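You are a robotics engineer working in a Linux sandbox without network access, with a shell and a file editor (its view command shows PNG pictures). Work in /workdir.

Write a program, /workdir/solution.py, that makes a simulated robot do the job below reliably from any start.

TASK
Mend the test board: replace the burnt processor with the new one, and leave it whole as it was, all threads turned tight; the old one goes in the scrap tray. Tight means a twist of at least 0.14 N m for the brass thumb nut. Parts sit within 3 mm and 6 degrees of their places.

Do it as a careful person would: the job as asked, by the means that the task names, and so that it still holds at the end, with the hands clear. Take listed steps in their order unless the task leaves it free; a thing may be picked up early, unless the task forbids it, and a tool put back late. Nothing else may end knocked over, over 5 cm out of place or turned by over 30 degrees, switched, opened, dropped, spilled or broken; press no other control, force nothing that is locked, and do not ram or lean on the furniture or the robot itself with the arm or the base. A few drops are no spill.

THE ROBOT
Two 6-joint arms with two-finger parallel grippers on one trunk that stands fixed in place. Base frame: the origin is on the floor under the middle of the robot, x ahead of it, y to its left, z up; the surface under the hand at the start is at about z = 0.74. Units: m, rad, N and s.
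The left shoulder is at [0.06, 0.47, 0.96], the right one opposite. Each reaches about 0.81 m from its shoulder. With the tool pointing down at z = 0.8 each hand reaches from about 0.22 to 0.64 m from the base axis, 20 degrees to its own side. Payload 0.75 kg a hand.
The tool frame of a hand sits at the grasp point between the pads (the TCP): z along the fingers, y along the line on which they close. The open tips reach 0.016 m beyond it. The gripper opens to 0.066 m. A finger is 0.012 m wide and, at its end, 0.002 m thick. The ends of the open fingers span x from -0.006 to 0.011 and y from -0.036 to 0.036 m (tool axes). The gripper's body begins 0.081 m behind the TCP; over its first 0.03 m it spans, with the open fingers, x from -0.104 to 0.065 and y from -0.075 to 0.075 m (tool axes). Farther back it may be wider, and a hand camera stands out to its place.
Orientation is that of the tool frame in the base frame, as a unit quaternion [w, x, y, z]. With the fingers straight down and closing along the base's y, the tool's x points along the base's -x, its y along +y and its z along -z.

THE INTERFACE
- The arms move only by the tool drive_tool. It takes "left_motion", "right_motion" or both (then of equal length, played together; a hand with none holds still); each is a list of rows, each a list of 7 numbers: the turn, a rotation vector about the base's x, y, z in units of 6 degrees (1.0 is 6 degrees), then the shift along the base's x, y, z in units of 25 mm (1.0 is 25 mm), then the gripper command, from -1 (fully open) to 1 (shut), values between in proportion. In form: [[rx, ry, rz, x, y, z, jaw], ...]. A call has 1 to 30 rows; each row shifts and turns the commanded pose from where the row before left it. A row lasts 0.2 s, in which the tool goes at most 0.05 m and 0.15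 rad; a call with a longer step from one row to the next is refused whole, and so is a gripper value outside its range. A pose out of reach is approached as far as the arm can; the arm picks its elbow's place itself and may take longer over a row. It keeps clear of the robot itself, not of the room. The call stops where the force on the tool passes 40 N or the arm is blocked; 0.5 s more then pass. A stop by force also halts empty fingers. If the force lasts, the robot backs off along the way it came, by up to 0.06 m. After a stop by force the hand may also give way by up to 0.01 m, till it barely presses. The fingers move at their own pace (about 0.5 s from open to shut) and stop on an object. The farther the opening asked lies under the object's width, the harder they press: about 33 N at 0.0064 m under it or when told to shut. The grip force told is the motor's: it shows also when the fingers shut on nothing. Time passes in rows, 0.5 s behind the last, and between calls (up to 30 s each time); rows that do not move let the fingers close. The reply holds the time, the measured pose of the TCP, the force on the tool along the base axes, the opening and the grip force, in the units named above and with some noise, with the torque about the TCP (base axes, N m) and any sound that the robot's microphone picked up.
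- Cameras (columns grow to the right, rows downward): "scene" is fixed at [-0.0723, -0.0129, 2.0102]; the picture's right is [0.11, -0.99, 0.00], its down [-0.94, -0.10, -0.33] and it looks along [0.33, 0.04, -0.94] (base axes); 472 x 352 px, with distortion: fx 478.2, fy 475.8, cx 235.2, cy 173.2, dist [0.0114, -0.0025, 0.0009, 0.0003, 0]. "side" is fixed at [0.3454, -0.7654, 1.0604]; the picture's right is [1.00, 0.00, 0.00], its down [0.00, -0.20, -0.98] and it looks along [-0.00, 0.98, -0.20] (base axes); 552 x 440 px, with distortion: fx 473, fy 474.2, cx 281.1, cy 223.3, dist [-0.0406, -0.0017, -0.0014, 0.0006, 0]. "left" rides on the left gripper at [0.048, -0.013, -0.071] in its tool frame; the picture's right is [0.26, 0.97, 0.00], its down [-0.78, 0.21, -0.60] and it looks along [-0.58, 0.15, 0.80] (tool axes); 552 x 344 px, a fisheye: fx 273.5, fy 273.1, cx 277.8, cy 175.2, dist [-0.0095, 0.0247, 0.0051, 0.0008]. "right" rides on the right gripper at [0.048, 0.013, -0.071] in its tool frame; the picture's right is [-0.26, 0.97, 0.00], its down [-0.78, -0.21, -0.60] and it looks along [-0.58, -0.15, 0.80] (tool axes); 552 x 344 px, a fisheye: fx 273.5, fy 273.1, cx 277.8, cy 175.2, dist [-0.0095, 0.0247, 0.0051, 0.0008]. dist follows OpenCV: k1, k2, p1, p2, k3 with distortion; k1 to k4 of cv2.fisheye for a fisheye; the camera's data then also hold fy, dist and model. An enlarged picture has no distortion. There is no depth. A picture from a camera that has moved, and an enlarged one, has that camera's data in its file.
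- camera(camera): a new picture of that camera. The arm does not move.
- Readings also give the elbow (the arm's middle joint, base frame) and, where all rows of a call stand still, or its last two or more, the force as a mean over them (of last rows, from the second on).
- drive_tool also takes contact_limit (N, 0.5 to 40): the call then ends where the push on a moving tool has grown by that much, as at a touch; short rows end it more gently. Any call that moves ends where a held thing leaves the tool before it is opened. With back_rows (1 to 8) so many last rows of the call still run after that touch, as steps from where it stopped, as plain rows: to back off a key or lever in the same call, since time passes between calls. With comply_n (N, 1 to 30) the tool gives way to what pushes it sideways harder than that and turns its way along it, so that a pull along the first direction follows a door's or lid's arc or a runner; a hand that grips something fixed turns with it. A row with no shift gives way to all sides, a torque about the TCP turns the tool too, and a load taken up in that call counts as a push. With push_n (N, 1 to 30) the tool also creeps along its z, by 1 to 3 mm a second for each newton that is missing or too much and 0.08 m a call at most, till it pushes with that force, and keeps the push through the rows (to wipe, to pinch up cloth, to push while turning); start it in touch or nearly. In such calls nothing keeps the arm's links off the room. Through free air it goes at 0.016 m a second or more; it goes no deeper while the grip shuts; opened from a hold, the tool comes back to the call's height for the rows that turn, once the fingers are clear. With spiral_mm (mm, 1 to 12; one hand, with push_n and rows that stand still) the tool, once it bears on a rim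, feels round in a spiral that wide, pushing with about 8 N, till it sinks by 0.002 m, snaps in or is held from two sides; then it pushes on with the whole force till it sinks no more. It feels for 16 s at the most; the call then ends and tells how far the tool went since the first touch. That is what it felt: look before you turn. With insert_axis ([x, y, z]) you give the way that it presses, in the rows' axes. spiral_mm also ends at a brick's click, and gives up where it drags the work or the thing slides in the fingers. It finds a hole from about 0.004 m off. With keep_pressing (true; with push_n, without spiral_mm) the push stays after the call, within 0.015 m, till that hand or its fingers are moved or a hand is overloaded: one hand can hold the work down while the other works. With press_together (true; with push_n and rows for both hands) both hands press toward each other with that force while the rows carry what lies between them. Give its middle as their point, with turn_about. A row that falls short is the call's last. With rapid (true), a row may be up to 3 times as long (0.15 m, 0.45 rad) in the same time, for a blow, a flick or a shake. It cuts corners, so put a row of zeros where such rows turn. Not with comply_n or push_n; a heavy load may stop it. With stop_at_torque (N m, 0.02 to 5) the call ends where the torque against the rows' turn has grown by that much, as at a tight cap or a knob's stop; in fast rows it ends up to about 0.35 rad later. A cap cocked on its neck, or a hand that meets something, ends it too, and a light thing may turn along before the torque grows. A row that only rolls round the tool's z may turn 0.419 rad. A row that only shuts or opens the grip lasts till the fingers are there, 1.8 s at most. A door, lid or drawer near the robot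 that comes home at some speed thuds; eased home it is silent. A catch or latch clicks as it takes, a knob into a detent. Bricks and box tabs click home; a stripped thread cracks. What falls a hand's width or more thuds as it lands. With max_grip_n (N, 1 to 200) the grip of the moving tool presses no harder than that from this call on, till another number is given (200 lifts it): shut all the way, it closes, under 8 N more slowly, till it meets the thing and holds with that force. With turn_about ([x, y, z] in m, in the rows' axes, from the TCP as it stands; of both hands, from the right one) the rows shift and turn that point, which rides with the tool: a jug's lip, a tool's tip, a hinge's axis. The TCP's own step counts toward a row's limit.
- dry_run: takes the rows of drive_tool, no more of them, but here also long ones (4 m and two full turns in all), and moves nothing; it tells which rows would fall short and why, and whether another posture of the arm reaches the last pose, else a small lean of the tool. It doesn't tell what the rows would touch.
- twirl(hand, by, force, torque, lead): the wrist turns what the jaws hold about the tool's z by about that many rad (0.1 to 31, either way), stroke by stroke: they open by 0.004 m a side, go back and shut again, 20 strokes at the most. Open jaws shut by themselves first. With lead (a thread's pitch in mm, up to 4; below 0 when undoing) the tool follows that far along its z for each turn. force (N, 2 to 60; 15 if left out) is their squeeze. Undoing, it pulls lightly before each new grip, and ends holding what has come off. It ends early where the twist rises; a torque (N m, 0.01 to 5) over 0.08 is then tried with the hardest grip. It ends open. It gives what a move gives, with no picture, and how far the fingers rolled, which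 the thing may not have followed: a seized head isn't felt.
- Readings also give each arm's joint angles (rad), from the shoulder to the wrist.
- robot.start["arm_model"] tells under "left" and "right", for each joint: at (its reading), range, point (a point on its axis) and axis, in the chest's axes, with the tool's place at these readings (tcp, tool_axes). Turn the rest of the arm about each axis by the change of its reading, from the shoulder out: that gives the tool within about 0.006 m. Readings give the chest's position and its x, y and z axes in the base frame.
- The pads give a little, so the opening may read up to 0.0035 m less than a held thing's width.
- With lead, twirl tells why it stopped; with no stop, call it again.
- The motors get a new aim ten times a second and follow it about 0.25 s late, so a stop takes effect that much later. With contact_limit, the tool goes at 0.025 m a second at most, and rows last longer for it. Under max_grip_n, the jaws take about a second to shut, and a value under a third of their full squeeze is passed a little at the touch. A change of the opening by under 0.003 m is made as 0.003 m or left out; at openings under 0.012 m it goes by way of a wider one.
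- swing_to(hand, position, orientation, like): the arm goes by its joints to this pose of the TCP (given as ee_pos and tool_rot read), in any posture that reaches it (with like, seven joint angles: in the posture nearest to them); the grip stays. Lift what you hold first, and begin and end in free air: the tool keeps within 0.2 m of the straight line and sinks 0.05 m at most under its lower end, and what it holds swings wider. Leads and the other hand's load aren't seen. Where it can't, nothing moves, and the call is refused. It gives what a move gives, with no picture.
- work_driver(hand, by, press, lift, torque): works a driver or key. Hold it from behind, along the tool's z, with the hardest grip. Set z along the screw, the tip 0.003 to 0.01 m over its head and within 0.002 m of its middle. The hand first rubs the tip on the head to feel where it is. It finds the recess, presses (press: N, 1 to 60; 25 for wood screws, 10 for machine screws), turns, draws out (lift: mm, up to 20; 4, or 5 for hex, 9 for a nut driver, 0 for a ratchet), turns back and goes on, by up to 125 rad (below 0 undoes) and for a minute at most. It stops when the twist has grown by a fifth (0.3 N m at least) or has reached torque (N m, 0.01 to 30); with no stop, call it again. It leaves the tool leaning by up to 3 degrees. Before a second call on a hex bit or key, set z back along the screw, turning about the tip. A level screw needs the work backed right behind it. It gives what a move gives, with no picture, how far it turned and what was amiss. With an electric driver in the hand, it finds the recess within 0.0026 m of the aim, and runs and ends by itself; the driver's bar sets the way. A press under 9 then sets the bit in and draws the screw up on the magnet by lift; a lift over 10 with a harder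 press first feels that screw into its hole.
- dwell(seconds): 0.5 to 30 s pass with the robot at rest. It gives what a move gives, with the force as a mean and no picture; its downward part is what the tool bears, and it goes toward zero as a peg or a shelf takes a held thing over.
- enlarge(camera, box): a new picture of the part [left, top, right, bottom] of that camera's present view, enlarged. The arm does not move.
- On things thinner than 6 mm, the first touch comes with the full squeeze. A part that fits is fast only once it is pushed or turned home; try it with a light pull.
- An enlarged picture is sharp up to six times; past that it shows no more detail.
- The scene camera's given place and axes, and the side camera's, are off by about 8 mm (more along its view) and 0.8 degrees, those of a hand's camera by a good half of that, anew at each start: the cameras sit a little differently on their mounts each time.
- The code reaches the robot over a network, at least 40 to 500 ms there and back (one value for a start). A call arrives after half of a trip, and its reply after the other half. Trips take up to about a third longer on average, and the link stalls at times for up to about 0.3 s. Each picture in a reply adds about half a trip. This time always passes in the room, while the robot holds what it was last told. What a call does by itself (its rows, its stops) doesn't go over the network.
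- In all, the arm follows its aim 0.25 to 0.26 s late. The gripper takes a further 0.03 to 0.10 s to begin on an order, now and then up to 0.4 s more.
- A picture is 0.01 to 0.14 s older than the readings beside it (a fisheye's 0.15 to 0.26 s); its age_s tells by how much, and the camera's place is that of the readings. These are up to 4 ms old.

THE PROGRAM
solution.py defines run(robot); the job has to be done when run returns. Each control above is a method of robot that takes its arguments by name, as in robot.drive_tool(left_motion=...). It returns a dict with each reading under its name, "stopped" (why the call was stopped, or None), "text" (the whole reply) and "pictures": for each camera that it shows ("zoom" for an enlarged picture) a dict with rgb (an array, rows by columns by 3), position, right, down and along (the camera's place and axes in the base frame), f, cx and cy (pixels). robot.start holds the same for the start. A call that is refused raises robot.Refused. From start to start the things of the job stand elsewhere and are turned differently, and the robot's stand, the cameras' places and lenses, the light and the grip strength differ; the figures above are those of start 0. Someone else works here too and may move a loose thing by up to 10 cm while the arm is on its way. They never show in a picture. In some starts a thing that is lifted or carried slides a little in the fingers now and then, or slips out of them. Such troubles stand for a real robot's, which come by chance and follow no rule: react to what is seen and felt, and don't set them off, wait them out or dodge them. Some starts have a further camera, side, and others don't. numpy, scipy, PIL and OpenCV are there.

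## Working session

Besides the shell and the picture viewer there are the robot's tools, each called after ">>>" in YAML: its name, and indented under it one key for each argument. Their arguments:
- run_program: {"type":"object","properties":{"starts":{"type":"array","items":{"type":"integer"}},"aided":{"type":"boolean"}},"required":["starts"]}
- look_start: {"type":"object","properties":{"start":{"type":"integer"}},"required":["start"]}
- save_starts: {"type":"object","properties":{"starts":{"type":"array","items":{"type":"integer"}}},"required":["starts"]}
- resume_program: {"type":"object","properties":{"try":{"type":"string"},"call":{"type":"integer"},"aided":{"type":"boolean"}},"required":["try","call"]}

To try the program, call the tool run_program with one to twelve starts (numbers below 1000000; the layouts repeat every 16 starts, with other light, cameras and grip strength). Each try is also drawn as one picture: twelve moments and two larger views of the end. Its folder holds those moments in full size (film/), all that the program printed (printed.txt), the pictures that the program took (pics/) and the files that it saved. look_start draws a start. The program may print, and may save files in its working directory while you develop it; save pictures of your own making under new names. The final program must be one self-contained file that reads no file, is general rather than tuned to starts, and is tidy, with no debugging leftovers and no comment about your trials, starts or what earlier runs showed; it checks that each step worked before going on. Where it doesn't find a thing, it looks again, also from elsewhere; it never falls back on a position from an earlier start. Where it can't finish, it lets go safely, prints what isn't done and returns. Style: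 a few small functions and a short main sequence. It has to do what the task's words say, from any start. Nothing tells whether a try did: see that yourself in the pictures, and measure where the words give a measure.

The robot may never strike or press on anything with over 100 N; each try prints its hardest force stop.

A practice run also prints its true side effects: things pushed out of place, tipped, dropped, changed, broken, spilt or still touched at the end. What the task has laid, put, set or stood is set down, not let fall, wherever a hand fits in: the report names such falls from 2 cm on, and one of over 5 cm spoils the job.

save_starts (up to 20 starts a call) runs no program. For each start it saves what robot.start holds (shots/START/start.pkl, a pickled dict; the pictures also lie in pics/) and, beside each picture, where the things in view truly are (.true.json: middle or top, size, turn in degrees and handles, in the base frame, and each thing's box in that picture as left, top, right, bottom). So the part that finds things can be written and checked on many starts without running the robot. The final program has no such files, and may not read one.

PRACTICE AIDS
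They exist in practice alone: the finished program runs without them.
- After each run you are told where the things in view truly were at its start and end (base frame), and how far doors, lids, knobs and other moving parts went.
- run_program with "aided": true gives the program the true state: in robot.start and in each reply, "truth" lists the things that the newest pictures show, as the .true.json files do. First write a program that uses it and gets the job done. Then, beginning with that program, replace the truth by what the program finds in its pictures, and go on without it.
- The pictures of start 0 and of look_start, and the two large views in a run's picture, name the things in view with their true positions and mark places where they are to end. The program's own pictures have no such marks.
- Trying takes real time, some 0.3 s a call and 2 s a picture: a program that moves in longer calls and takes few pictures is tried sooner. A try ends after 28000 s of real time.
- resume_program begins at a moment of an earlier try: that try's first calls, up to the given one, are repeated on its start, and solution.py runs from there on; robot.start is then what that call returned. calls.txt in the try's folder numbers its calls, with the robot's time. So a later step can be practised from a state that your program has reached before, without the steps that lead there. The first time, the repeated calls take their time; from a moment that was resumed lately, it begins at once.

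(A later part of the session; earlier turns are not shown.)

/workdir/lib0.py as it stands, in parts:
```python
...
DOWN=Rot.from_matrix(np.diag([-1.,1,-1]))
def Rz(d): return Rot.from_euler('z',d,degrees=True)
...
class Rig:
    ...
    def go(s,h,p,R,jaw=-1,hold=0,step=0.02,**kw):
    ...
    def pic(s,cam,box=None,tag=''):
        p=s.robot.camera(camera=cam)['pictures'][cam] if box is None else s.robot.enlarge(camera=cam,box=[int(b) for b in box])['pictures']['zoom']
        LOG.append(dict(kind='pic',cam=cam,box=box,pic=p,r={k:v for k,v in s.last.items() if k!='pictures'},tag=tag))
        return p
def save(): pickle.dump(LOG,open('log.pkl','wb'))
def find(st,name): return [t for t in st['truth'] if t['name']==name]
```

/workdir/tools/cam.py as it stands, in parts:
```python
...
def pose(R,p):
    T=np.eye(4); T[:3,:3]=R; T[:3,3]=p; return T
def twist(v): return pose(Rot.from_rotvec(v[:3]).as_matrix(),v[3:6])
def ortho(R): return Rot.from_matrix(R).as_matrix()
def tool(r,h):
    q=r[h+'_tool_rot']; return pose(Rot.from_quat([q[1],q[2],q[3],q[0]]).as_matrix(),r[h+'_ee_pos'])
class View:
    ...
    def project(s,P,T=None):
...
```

```bash
cd /workdir; cat > tools/kin.py <<'EOF'
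from cam import *
J=[0,1,3,4,5,6]
class Kin:
    def __init__(s,m,chest=(0,0,0.96)):
        s.at=np.array(m['at'])[J]; s.pt=np.array(m['point'])[J]+chest; s.ax=np.array(m['axis'])[J]; s.ax/=np.linalg.norm(s.ax,axis=1)[:,None]
        s.home=pose(ortho(np.array(m['tool_axes']).T),np.array(m['tcp'])+chest); s.rng=np.array(m['range'])[J]
    def fk(s,q,jac=False):
        T=np.eye(4); A=[];P=[]
        for k in range(6):
            A.append(T[:3,:3]@s.ax[k]); P.append(T[:3,:3]@s.pt[k]+T[:3,3])
            R=cv2.Rodrigues(s.ax[k]*(q[k]-s.at[k]))[0]; T=T@pose(R,s.pt[k]-R@s.pt[k])
        T=T@s.home
        if not jac: return T
        A=np.array(A);P=np.array(P)
        return T,np.vstack([A.T,np.cross(A,T[:3,3]-P).T]),P
    def ik(s,T,q):
        q=np.array(q,float)
        for _ in range(30):
            F,Jm,_=s.fk(q,True); e=diff(T,F)
            if abs(e).max()<1e-7: break
            q+=np.linalg.solve(Jm.T@Jm+1e-6*np.eye(6),Jm.T@e)
        return q
def diff(A,B): return np.r_[Rot.from_matrix(A[:3,:3]@B[:3,:3].T).as_rotvec(),A[:3,3]-B[:3,3]]
EOF
cat > /tmp/a.py <<'EOF'
import sys,pickle; sys.path.insert(0,'tools')
from kin import *
np.set_printoptions(precision=2,suppress=True,linewidth=200)
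for run in sys.argv[1:]:
    am,D=pickle.load(open(run+'/poses.pkl','rb')); h=D[0]['h']; K=Kin(am[h])
    Q=[np.array(d['r'][h+'_joint angles'])[J] for d in D]
    e=np.array([diff(K.fk(q),tool(d['r'],h)) for q,d in zip(Q,D)]); print(run,'fk err mean',e.mean(0)*1e3,'sd',e.std(0)*1e3)
    Xs=np.array([diff(np.linalg.inv(tool(d['r'],h))@d['T0'],np.linalg.inv(tool(D[0]['r'],h))@D[0]['T0']) for d in D]); print(' mount sd',Xs.std(0)*1e3)
    X0=twist(Xs.mean(0))[:3,:3]; X=np.linalg.inv(tool(D[0]['r'],h))@D[0]['T0']; X=pose(X0@X[:3,:3],X[:3,3]+Xs.mean(0)[3:])
    for d,q in zip(D,Q): d['q']=K.ik(d['T0']@np.linalg.inv(X),q); d['qc']=K.ik(d['cmd'],q)
    G=[d for d in D if d['n']>60]
    def res(x,mode):
        out=[]
        for d in G:
            T=K.fk(d['q']+x[:6]*(mode in 'jb'))
            if mode in 'tb': T=pose(twist(x[12:18])[:3,:3]@T[:3,:3],T[:3,3]+x[15:18])
            T=T@twist(x[6:12])@X@twist(np.r_[x[18:21]*(d['tag']=='viewz'),0,0,0])
            out.append(diff(d['T']@np.linalg.inv(X),T@np.linalg.inv(X))*[.1,.1,.1,1,1,1]*1e3)
        return np.array(out)
    for mode in 'jtb':
        s=least_squares(lambda x:np.r_[res(x,mode).ravel(),x*3,x[6:9]*30],np.zeros(21),loss='soft_l1',f_scale=.3,x_scale=.01); r=res(s.x,mode)
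        print(mode,'dq',np.degrees(s.x[:6]),'mount',np.degrees(s.x[6:9]),s.x[9:12]*1e3,'w',np.degrees(s.x[12:15]),s.x[15:18]*1e3,'zoom',np.degrees(s.x[18:]),'\n  sd',r.std(0),'small',r[[d['tag']=='small' for d in G]].std(0))
    S=[d for d in D if d['tag']=='small']
    dq=np.array([d['qc']-d['q'] for d in S]); tau=np.array([K.fk(d['q'],True)[1].T@np.r_[d['r'][h+'_torque'],d['r'][h+'_force']] for d in S])
    mv=np.diff([d['q'] for d in S],axis=0)
    for j in range(6):
        k=np.polyfit(dq[:,j],tau[:,j],1); p=mv[:,j]>0.002; m=mv[:,j]<-0.002
        print(j,'kp,off',k,'lag+ mrad',dq[1:,j][p].mean()*1e3 if p.any() else 0,dq[1:,j][p].std()*1e3 if p.any() else 0,'lag-',dq[1:,j][m].mean()*1e3,dq[1:,j][m].std()*1e3,'range',dq[:,j].min()*1e3,dq[:,j].max()*1e3)
EOF
python3 /tmp/a.py runs/006_start0 runs/006_start1 runs/006_start6 2>&1 | sed -E 's/([0-9]\.[0-9]{2})[0-9]+/\1/g'
```

```text
runs/006_start0 fk err mean [0.   0.04 0.03 0.06 0.03 0.01] sd [1.08 1.21 1.15 0.27 0.31 0.34]
 mount sd [1.56 1.48 1.08 0.34 0.32 0.4 ]
j dq [ 0.73 -1.17  1.79 -0.24 -2.79  4.32] mount [ 0.21  0.05 -0.03] [ 5.74  2.89 -5.76] w [ 0.  0. -0.] [ 0.  0. -0.] zoom [ 0.15 -0.06  0.01] 
  sd [0.25 0.33 0.12 0.61 0.59 0.65] small [0.14 0.21 0.14 0.38 0.27 0.44]
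t dq [0. 0. 0. 0. 0. 0.] mount [ 0.2   0.17 -3.15] [  5.55   2.6  -14.01] w [-1.39 -1.85  0.32] [-2.53 -4.82 -6.96] zoom [ 0.25 -0.08 -0.09] 
  sd [0.25 0.31 0.34 0.65 0.71 0.66] small [0.17 0.24 0.13 0.37 0.26 0.48]
b dq [ 0.63 -0.22  0.76 -0.11 -2.52  3.31] mount [ 0.2   0.17 -0.03] [  5.54   2.79 -10.72] w [-0.11 -0.33  0.86] [-2.74  2.04 -2.12] zoom [ 0.1  -0.07 -0.01] 
  sd [0.17 0.29 0.11 0.58 0.38 0.66] small [0.14 0.21 0.13 0.38 0.26 0.44]
0 kp,off [-35.9   -0.61] lag+ mrad -15.33 2.56 lag- -18.13 1.33 range -21.05 -12.02
1 kp,off [7.71 0.33] lag+ mrad 45.23 1.38 lag- 16.75 1.91 range 13.63 46.87
2 kp,off [-308.35  -20.57] lag+ mrad -57.53 3.64 lag- -73.46 2.66 range -77.08 -52.74
3 kp,off [-6.86  0.19] lag+ mrad 28.77 2.38 lag- 25.88 3.13 range 17.91 32.98
4 kp,off [179.82  -9.64] lag+ mrad 55.67 2.33 lag- 47.10 4.12 range 39.71 60.15
5 kp,off [1.85 0.06] lag+ mrad -29.21 4.03 lag- -32.69 3.66 range -41.79 -20.51
runs/006_start1 fk err mean [ 0.22  0.19 -0.19 -0.08  0.03 -0.07] sd [0.93 1.18 1.   0.3  0.26 0.33]
 mount sd [1.37 1.19 1.21 0.36 0.35 0.25]
j dq [-0.68  0.26 -0.46  1.15  0.83 -0.95] mount [-0.42  0.1   0.01] [-0.77  0.7  -3.09] w [-0. -0. -0.] [-0.  0. -0.] zoom [ 0.08 -0.07  0.04] 
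  sd [0.2  0.19 0.1  0.31 0.35 0.27] small [0.16 0.17 0.12 0.28 0.24 0.23]
t dq [0. 0. 0. 0. 0. 0.] mount [-0.41  0.09  0.88] [-0.75  0.73 -3.5 ] w [-0.5   1.04  1.24] [ 0.43  1.42 -0.25] zoom [ 0.09 -0.1   0.14] 
  sd [0.23 0.2  0.28 0.31 0.37 0.5 ] small [0.15 0.17 0.12 0.29 0.26 0.23]
b dq [-0.48  0.15 -0.25  1.18  0.84 -0.68] mount [-0.43  0.11  0.01] [-0.75  0.73 -3.03] w [-0.05 -0.11 -0.09] [1.8  0.66 0.17] zoom [ 0.09 -0.09  0.02] 
  sd [0.2  0.19 0.1  0.3  0.34 0.26] small [0.16 0.17 0.12 0.28 0.25 0.23]
0 kp,off [-42.21  -0.  ] lag+ mrad 1.19 1.67 lag- -2.50 1.30 range -4.36 5.17
1 kp,off [-2.58  0.41] lag+ mrad 12.52 1.86 lag- -10.08 3.98 range -14.36 15.19
2 kp,off [-329.57   -4.62] lag+ mrad -6.31 2.70 lag- -20.21 5.23 range -26.24 -2.53
3 kp,off [-9.32  0.04] lag+ mrad 5.67 2.79 lag- 0.91 2.66 range -4.03 9.45
4 kp,off [85.84 -0.91] lag+ mrad 11.75 3.40 lag- 2.32 2.42 range -2.85 17.42
5 kp,off [4.62 0.01] lag+ mrad -1.12 3.50 lag- -6.00 3.16 range -10.07 5.53
runs/006_start6 fk err mean [ 0.25  0.07 -0.08 -0.02  0.07 -0.06] sd [1.23 0.98 1.05 0.25 0.31 0.43]
 mount sd [2.28 2.11 1.94 0.54 0.4  0.75]
j dq [ 0.11 -1.09  0.92  1.03 -1.51  5.62] mount [ 0.42 -0.43  0.04] [ 7.64  5.81 -0.83] w [ 0. -0.  0.] [-0.  0. -0.] zoom [ 0.27 -0.19 -0.04] 
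  sd [0.33 0.22 0.09 0.67 0.89 1.03] small [0.12 0.14 0.08 0.23 0.23 0.29]
t dq [0. 0. 0. 0. 0. 0.] mount [ 0.24 -0.    5.21] [ 6.06  6.46 -5.58] w [ 2.1  -0.52 -0.5 ] [-1.8   3.77  0.89] zoom [ 0.43 -0.22 -0.28] 
  sd [0.29 0.46 0.7  0.87 0.73 1.25] small [0.13 0.16 0.09 0.29 0.22 0.36]
b dq [-0.22 -0.26  0.08  1.1  -1.48  4.95] mount [ 0.14 -0.27  0.04] [ 6.54  6.29 -2.13] w [ 0.09 -0.11 -0.38] [-4.63 -1.21  0.79] zoom [ 0.15 -0.15 -0.04] 
  sd [0.24 0.21 0.09 0.55 0.77 0.96] small [0.13 0.14 0.07 0.21 0.21 0.29]
0 kp,off [-40.68  -4.09] lag+ mrad -101.81 4.47 lag- -99.63 4.73 range -108.98 -88.25
1 kp,off [-11.36   5.61] lag+ mrad 470.91 9.56 lag- 423.74 9.84 range 395.26 487.12
2 kp,off [-67.72 -52.25] lag+ mrad -747.04 16.31 lag- -797.96 19.49 range -835.35 -714.65
3 kp,off [-1.24  0.5 ] lag+ mrad 364.00 26.24 lag- 387.27 31.04 range 304.08 470.80
4 kp,off [ 44.86 -34.09] lag+ mrad 766.11 17.29 lag- 751.07 20.12 range 700.14 799.15
5 kp,off [-0.73  0.05] lag+ mrad 32.60 29.50 lag- 67.98 25.49 range -48.10 126.94
```

```bash
cd /workdir; cat > /tmp/a.py <<'EOF'
import sys,pickle; sys.path.insert(0,'tools')
from kin import *
np.set_printoptions(precision=1,suppress=True,linewidth=200)
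L=pickle.load(open(sys.argv[1]+'/log.pkl','rb')); h='left'; K=Kin(L[0]['r']['arm_model'][h]); qp=None
k=0
for e in L:
    if e['kind']!='go' or e['h']!=h: continue
    r=e['r']; q=np.array(r[h+'_joint angles'])[J]; qc=K.ik(pose(e['R'],e['p']),q)
    tau=K.fk(q,True)[1].T@np.r_[r[h+'_torque'],r[h+'_force']]
    k+=1
    if k<int(sys.argv[2]): print(k,'mv',np.round((q-(q if qp is None else qp))*1e3).astype(int),'lag',(qc-q)*1e3,'tau',np.round(tau,2).tolist(), [l for l in r['text'].split('\n') if ':' not in l])
    qp=q
EOF
python3 /tmp/a.py runs/006_start1 36; python3 /tmp/a.py runs/006_start0 7
```

```text
1 mv [0 0 0 0 0 0] lag [  2.3   8.9 -13.6  -1.4  -3.1   3.3] tau [0.37, 0.4, 3.14, 0.21, 2.32, -0.01] []
2 mv [ -77  227 -216  174  278  -89] lag [ -2.7  10.5 -18.4   4.6  11.   -6.3] tau [0.36, 0.79, 3.7, -0.32, 2.27, 0.05] []
3 mv [ -61  239 -336   68  262  -24] lag [ -0.6   6.  -13.6   7.3   7.2  -2.2] tau [0.93, 1.79, 4.05, -0.3, 2.47, 0.04] []
4 mv [ 166 -428  732 -241 -749  139] lag [  2.4 -13.4  -5.3  -2.4   1.8   5.3] tau [-0.06, -0.09, -3.62, 0.06, -2.24, 0.02] []
5 mv [-145    7  138   -1 -173 -143] lag [-0.8 14.6 -6.1 -1.4  2.8  0.1] tau [-0.27, -1.43, -1.23, -0.12, -0.04, 0.02] []
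6 mv [  5   6   1 -19   0 796] lag [ -6.    8.4  -6.8  18.    2.2 -10.9] tau [0.18, -0.76, -0.39, -0.06, 0.2, -0.09] []
7 mv [  2   7  -5  -4  18 794] lag [ -7.9   1.2  -1.5  21.9 -16.6 -19.5] tau [-0.02, 0.02, 1.76, 0.1, 1.14, 0.02] []
8 mv [  -12     1     5    33   -16 -2380] lag [  4.4   0.6  -7.1 -12.2   0.9   5.3] tau [-0.01, -0.5, -1.63, 0.15, -0.74, 0.08] []
9 mv [  -4    0   -5    4   19 -793] lag [  8.5   0.5  -1.9 -16.7 -18.6  13.4] tau [-0.08, 0.72, 3.13, -0.13, 1.55, -0.01] []
10 mv [   0    6  -12   -2   18 -782] lag [  8.5  -5.8  10.4 -14.8 -37.3  10. ] tau [0.16, 0.65, 3.28, 0.12, 1.66, 0.08] []
11 mv [ 219  186 -314    5  106  994] lag [ 11.8   7.6 -16.9 -19.6  -0.6  23.4] tau [0.19, 0.92, 3.73, -0.11, 2.14, -0.07] []
12 mv [  12    6    0  -24  -16 1595] lag [ -0.5   1.7 -17.    5.7  15.4  -1.6] tau [-0.3, -0.76, -2.31, -0.05, -1.19, 0.01] []
13 mv [-101  -77  193    0  -97  -96] lag [ -1.7 -13.9  -9.1   5.7   4.1  -7.9] tau [-0.0, 0.32, -3.61, -0.05, -2.33, -0.01] []
14 mv [   3  -21  -26  -12   73 1578] lag [ -4.8 -27.6  -2.   17.8 -16.3 -15.2] tau [0.14, 2.78, 1.28, 0.12, -0.33, -0.01] []
15 mv [  -31  -169   334    10  -196 -1601] lag [ -3.1  -7.7  -9.6   7.7   3.6 -14.4] tau [-0.36, 0.11, -3.15, 0.03, -1.8, 0.14] []
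16 mv [   15    80  -383    26   302 -1569] lag [ 11.6   2.4  -6.1 -19.6  -9.2  14.3] tau [-0.22, 0.79, 3.34, -0.24, 1.8, -0.03] []
17 mv [-108   -2  210  -17 -209 1457] lag [-0.8 -8.4 -4.1 -1.4  0.8  7.1] tau [-0.22, -0.38, -3.35, -0.15, -1.85, -0.05] []
18 mv [ 0 -5  5 -4 -7 13] lag [ 2.3 -9.7 -9.3 -3.9  8.   6.4] tau [-0.14, 0.29, -3.29, 0.08, -2.08, 0.09] []
19 mv [-17   0   2   7 -19 -23] lag [ -4.3   0.1  -5.2  10.9   0.2 -11.8] tau [0.11, -0.93, -2.23, -0.02, -0.86, -0.01] []
20 mv [ 24  -7  42   2 -18  10] lag [  2.8 -13.8  -4.    0.5   0.5   8.8] tau [-0.08, 0.05, -3.41, -0.14, -1.99, -0.06] []
21 mv [ -7  -4 -25 -30  25  23] lag [ -0.6   7.8 -26.1  -4.2  19.2   5.5] tau [-0.13, 1.44, 2.87, 0.07, 1.07, 0.05] []
22 mv [ -7   4 -10  26   1 -23] lag [ -3.3  10.4 -17.1   8.5  -1.7  -5.5] tau [0.24, 0.15, 2.93, -0.03, 1.98, -0.06] []
23 mv [14  2  0 -8 11 28] lag [ 1.6 -1.9 -9.8 -1.   9.8 -2.4] tau [-0.1, 0.3, -0.34, 0.05, -0.57, 0.04] []
24 mv [  7   0   0 -25   0  37] lag [  3.8 -12.2  -8.   -4.7   7.1   3.6] tau [-0.08, 0.83, -1.61, 0.04, -1.36, 0.03] []
25 mv [-33   3 -23  39  21 -49] lag [ -2.2  14.4 -25.2   9.2  18.   -9.7] tau [0.44, 0.87, 3.22, 0.08, 1.55, -0.02] []
26 mv [ -9   0  -2   8 -16 -38] lag [-0.6  1.5 -3.6  3.1  1.8  0.1] tau [-0.02, -0.91, -2.42, -0.09, -1.01, -0.05] []
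27 mv [ 40  -9  41 -40 -16  45] lag [ -1.  -15.2  -3.7   1.5   1.1  -1.2] tau [0.1, 0.27, -3.58, 0.09, -2.29, 0.04] []
28 mv [ -1  -1 -20  30  23 -14] lag [ -4.   -1.8 -25.2   4.3  17.9  -4. ] tau [0.43, 1.66, 1.96, 0.05, 0.41, -0.04] []
29 mv [-41   0  -3  19 -16 -35] lag [ -4.3   4.1 -13.6  10.9   4.4 -11. ] tau [0.23, -0.41, 0.04, -0.04, 0.41, -0.05] []
30 mv [ 23   0  -2 -12   4  33] lag [  0.6  -2.  -21.    1.7  12.    0. ] tau [-0.12, 1.8, 2.27, 0.04, 0.54, 0.06] []
31 mv [-14  -2  21  -5 -11 -38] lag [-0.4 -5.8 -6.4 -1.3  2.  -3. ] tau [-0.12, -0.09, -2.83, -0.07, -1.62, -0.03] []
32 mv [ 30   0   4 -33   0  86] lag [  2.2  -9.  -11.5  -2.9  16.    5.2] tau [0.09, 0.54, -2.99, 0.07, -2.31, 0.03] []
33 mv [-26  -2   0  31  -1 -51] lag [ -1.9   3.9 -12.8   7.7   5.1  -7.8] tau [-0.18, 0.16, -0.4, -0.2, -0.13, -0.06] []
34 mv [  5  12 -13  19   0  -2] lag [  4.6  13.4 -20.1   1.8   2.4  -2.6] tau [-0.22, 0.54, 2.86, -0.21, 1.64, -0.03] []
35 mv [ 16   0  -1 -12   1  14] lag [ -0.4 -11.8 -13.8   0.6   6.1  -3.2] tau [-0.16, 1.78, 0.13, -0.0, -0.85, 0.01] []
1 mv [0 0 0 0 0 0] lag [  1.8   8.1 -19.9   0.7  11.9   2. ] tau [0.15, 1.26, 3.81, 0.19, 2.44, 0.0] []
2 mv [ -89  239 -283  223  302  -67] lag [  2.5  12.6 -26.3   6.6  20.6  -0. ] tau [0.81, 1.91, 4.26, -0.31, 3.05, 0.02] []
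3 mv [ -55  363 -635  119  379   67] lag [  -9.1  235.6 -453.2   76.1  240.4   86.1] tau [0.5, -0.49, 0.25, 0.06, 0.92, 0.06] []
4 mv [ 193 -616 1171 -368 -923   54] lag [-18.   15.9 -58.   26.7  45.2 -23. ] tau [0.15, -0.19, -4.01, 0.08, -2.78, 0.02] []
5 mv [-122  -21  218    0 -201 -115] lag [-16.5  18.5 -63.   26.7  51.6 -28.6] tau [0.46, 0.49, -3.34, 0.12, -2.33, -0.02] []
6 mv [  9  -2 -21 -26  38 804] lag [-25.7  20.3 -41.7  53.   13.  -47.5] tau [0.07, 0.69, 2.01, 0.09, 0.95, 0.02] []
```

```bash
cd /workdir
cat > /tmp/a.py <<'EOF'
import sys,pickle; sys.path.insert(0,'tools')
from kin import *
np.set_printoptions(precision=2,suppress=True,linewidth=200)
ims=[]
for s,h,mt in ((0,'left',[0.2,0.17,0,5.54,2.79,-5]),(1,'left',[-.43,.11,0,-.75,.73,-3]),(6,'right',[.14,-.27,0,6.54,6.29,-2])):
    L=pickle.load(open(f'runs/006_start{s}/log.pkl','rb')); st=L[0]['r']; K=Kin(st['arm_model'][h])
    X0=np.linalg.inv(K.home)@View(st['pictures'][h]).T; print(X0[:3,3]*1e3,X0[:3,:3].T.ravel()*100)
    X=twist(np.r_[np.radians(mt[:3]),np.array(mt[3:])*1e-3])@X0
    e=[e for e in L if e['kind']=='pic' and e['tag']=='jawz'][1]; v=View(e['pic']); v.T=X; w=e['r'][h+'_grip_width']
    print([e['r'][h+'_grip_width'] for e in L if e['kind']=='pic' and e['tag']=='jawz'])
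    im=np.clip((v.rgb/255.)**0.5*300,0,255).astype(np.uint8).copy()
    for sg in (1,-1):
        for x in (-.006,.006):
            for y in (0,.002):
                cv2.circle(im,tuple(np.round(v.project([x,sg*(w/2+y),.016])).astype(int)),1,(255,0,0),-1)
            for z in (.006,-.004,-.014):
                cv2.circle(im,tuple(np.round(v.project([x,sg*(w/2),z])).astype(int)),1,(0,255,0),-1)
    ims.append(im[130:480])
cv2.imwrite('/tmp/m.png',np.hstack(ims)[...,::-1])
EOF
python3 /tmp/a.py
```

```text
[ 47.83 -13.39 -70.88] [ 25.56  96.68   0.08 -77.5   20.54 -59.77 -57.8   15.21  80.17]
[0.0661, 0.0331, 0.0129, 0.0]
[ 48.74 -12.55 -70.79] [ 25.62  96.66  -0.09 -77.61  20.52 -59.63 -57.62  15.34  80.28]
[0.0659, 0.033, 0.013, 0.0]
[ 47.79  12.7  -69.96] [-25.56  96.68   0.05 -77.56 -20.48 -59.7  -57.71 -15.3   80.22]
[0.0659, 0.0329, 0.013, 0.0]
```

View /tmp/m.png

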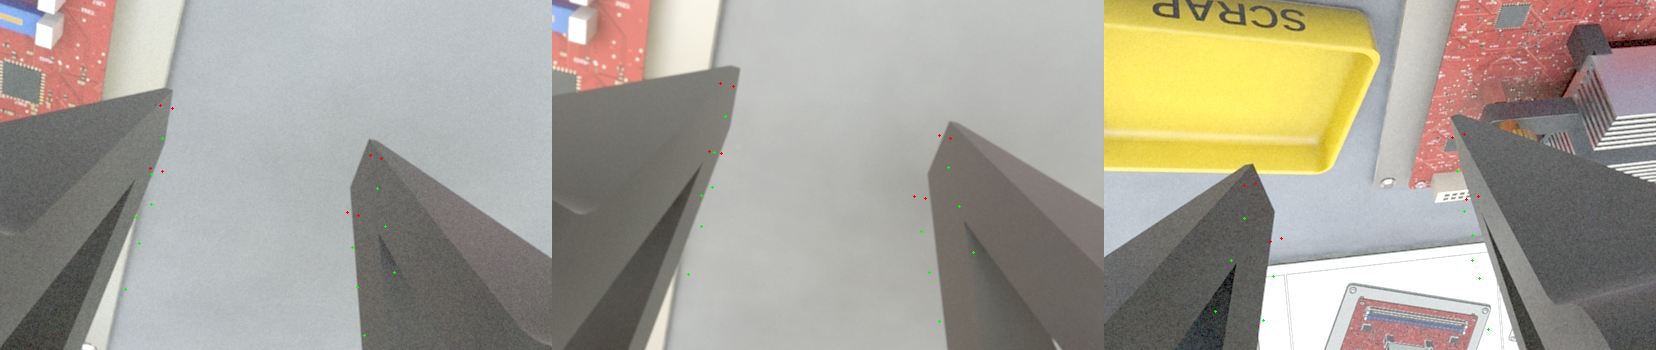

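```bash
cd /workdir; cat > /tmp/a.py <<'EOF'
import sys,pickle; sys.path.insert(0,'tools')
from kin import *
from scipy.ndimage import map_coordinates
np.set_printoptions(precision=2,suppress=True,linewidth=200)
D=[]
for k,(s,h,mt) in enumerate(((0,'left',[0.2,0.17,0,5.54,2.79,-1]),(1,'left',[-.43,.11,0,-.75,.73,2]),(6,'right',[.14,-.27,0,6.54,6.29,2]))):
    L=pickle.load(open(f'runs/006_start{s}/log.pkl','rb')); st=L[0]['r']; K=Kin(st['arm_model'][h])
    X0=np.linalg.inv(K.home)@View(st['pictures'][h]).T
    for e in [e for e in L if e['kind']=='pic' and e['tag']=='jawz'][:3]:
        v=View(e['pic']); v.g=cv2.GaussianBlur(v.rgb.max(-1).astype(np.float32),(0,0),1.0)
        D.append((k,v,X0,e['r'][h+'_grip_width'],np.array(mt)))
def verts(m,w,sg):
    xa,xb,y0,t,xc,xd,yi,yo=m*1e-3
    return np.array([[x,sg*(w/2+y),.016] for x in (xa,xb) for y in (y0,t)]+[[x,sg*(w/2+y),-.004] for x in (xc,xd) for y in (yi,yo)])
def mount(x,k,X0):
    u=x[8+6*k:14+6*k]; return twist(np.r_[np.radians(u[:3]),u[3:]*1e-3])@X0
x=np.r_[-5,5,0,2,-7,8,0,12,D[0][4],D[3][4],D[6][4]].astype(float); x0=x.copy()
for rng in (30,20,12,8,5,4,3):
    M=[]
    for k,v,X0,w,_ in D:
        v.T=mount(x,k,X0)
        for sg in (1,-1):
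            uv=v.project(verts(x[:8],w,sg)); H=cv2.convexHull(uv.astype(np.float32),returnPoints=False)[:,0]
            for a,b in zip(H,np.roll(H,-1)):
                if min(a,b)>3: continue
                d=uv[b]-uv[a]; l=np.linalg.norm(d); n=np.array([d[1],-d[0]])/l; n*=np.sign(n@(uv[a]-uv.mean(0)))
                t=np.arange(2,l-1,3)/l
                if not len(t): continue
                p=uv[a]+t[:,None]*d; s=np.arange(-rng,rng+.1,.25); q=p[:,None]+s[None,:,None]*n
                g=map_coordinates(v.g,[q[...,1],q[...,0]],order=3,mode='nearest'); g=np.gradient(g,axis=1); i=g.argmax(1); ok=(g.max(1)>2)&(p>3).all(1)&(p<548).all(1)
                M.append((k,v,X0,w,sg,a,b,t[ok],(p+s[i][:,None]*n)[ok],n))
    def f(x):
        r=[]
        for k,v,X0,w,sg,a,b,t,p,n in M:
            uv=v.project(verts(x[:8],w,sg),mount(x,k,X0)); r.append((uv[a]+t[:,None]*(uv[b]-uv[a])-p)@n)
        return np.concatenate(r+[(x-x0)*np.r_[[.02]*8,[3,3,.5,3,3,.01]*3]])
    s=least_squares(f,x,loss='cauchy',f_scale=max(.5,rng/5)); x=s.x; print(np.median(abs(s.fun)),len(s.fun))
print(x[:8]); print(x[8:].reshape(3,6))
ims=[]
for k,v,X0,w,_ in D[1::3]:
    im=np.clip((v.rgb/255.)**0.5*300,0,255).astype(np.uint8).copy(); v.T=mount(x,k,X0)
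    for sg in (1,-1): cv2.polylines(im,[cv2.convexHull(np.round(v.project(verts(x[:8],w,sg))*16).astype(np.int32))],True,(255,0,0),1,cv2.LINE_AA,4)
    ims.append(im[160:460])
cv2.imwrite('/tmp/m.png',np.hstack(ims)[...,::-1])
EOF
python3 /tmp/a.py
```

```text
0.8296171835629694 868
0.505222016172132 2570
0.5606112089130062 838
0.270175510034592 1265
0.17350514394928912 1414
0.2085989001760724 1484
0.22666087626505899 1492
[-1.03  8.98 -0.07  1.57 -7.97 12.89 10.63  1.86]
[[ 0.32  0.31 -0.16  6.36  3.44 -6.9 ]
 [-0.31  0.1  -0.35 -1.11  0.34 -2.14]
 [ 0.08 -0.05 -0.06  6.58  5.92 -3.47]]
```

View /tmp/m.png

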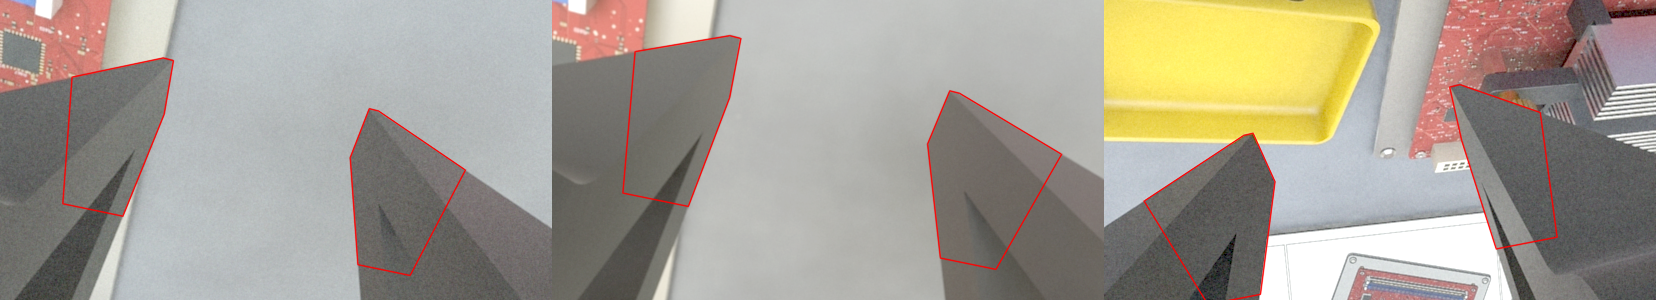

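```bash
cd /workdir
python3 - <<'EOF'
import pickle,numpy as np
for s in range(16):
    d=pickle.load(open(f'/workdir/shots/{s}/start.pkl','rb')); p=d['pictures']['scene']; print(s,p['position'],p['along'],p['f'],p['rgb'].shape)
EOF
cat lib0.py > solution.py; cat >> solution.py <<'EOF'
def proj(p,P):
    X=np.array([p['right'],p['down'],p['along']])@(np.array(P)-p['position']); return X[:2]/X[2]*p['f']+[p['cx'],p['cy']],p['f']/X[2]
def run(robot):
    g=Rig(robot)
    b=np.array(find(robot.start,'finned aluminium block')[0]['centre']); b[2]=0.754
    g.go('left',[0.3,0.52,1.02],DOWN,step=.04); g.go('right',[0.3,-0.52,1.02],DOWN,step=.04)
    p=g.pic('scene',tag='scene')
    def zoom(P,half,tag):
        c,s=proj(p,P); g.pic('scene',[max(0,c[0]-half*s),max(0,c[1]-half*s),min(472,c[0]+half*s),min(352,c[1]+half*s)],tag=tag)
    zoom(b,0.14,'board')
    for dx in (-1,1):
        for dy in (-1,1): zoom(b+[dx*.043,dy*.043,0],0.075,'part')
    for t in find(robot.start,'new processor'): zoom(t['centre'],0.07,'chip')
    for t in find(robot.start,'scrap tray'): zoom(t['centre'],0.1,'tray')
    h='left' if b[1]>0 else 'right'; sg=1 if h=='left' else -1
    for p_,yaw in (([-0.02,0,0.93],0),([0,0.06*sg,0.83],0),([0,0,0.85],-90*sg)):
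        g.go(h,b*[1,1,0]+p_,Rz(yaw)*DOWN,hold=1,step=.04); g.pic(h,tag='view')
    g.go(h,b*[1,1,0]+[-0.08,0.16*sg,0.85],DOWN,hold=1,step=.04); g.pic(h,[150,50,400,240],tag='jawz')
    g.go(h,b*[1,1,0]+[-0.08,0.16*sg,0.85],DOWN,jaw=0.2,hold=3); g.pic(h,[170,50,380,240],tag='jawz')
    save()
EOF
```

```text
0 [-0.0723 -0.0129  2.0102] [ 0.3326  0.0353 -0.9424] 478.2 (352, 472, 3)
1 [0.04   0.1396 1.6703] [ 0.3204  0.027  -0.9469] 444.2 (352, 472, 3)
2 [0.3923 0.198  1.7046] [-0.026  -0.1116 -0.9934] 373.7 (352, 472, 3)
3 [-0.0857 -0.0581  1.9846] [ 0.328   0.0713 -0.942 ] 478.2 (352, 472, 3)
4 [ 0.1763 -0.0282  1.7206] [ 0.1706  0.0085 -0.9853] 371.1 (352, 472, 3)
5 [ 0.1581 -0.0158  1.6759] [ 0.2097  0.108  -0.9718] 388.1 (352, 472, 3)
6 [ 0.2202 -0.0936  1.7243] [ 0.1748 -0.0378 -0.9839] 382.6 (352, 472, 3)
7 [0.2691 0.2845 1.7255] [ 0.1667 -0.286  -0.9436] 445.3 (352, 472, 3)
8 [0.1275 0.1385 1.6946] [ 2.472e-01 -5.000e-04 -9.690e-01] 379.6 (352, 472, 3)
9 [0.2172 0.2617 1.6916] [ 0.1571 -0.3008 -0.9407] 478.2 (352, 472, 3)
10 [ 0.145  -0.0455  1.725 ] [ 0.2521  0.0748 -0.9648] 368.2 (352, 472, 3)
11 [0.1927 0.0323 1.7163] [ 0.1835 -0.0553 -0.9815] 363.8 (352, 472, 3)
12 [0.0544 0.1259 2.0462] [ 0.2819 -0.1478 -0.948 ] 478.2 (352, 472, 3)
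13 [0.0371 0.3156 1.683 ] [ 0.2951 -0.2962 -0.9084] 478.2 (352, 472, 3)
14 [0.1568 0.1328 1.7274] [ 0.2183 -0.0328 -0.9753] 420.2 (352, 472, 3)
15 [0.1121 0.2428 1.7134] [ 0.2842 -0.0962 -0.9539] 454.4 (352, 472, 3)
```

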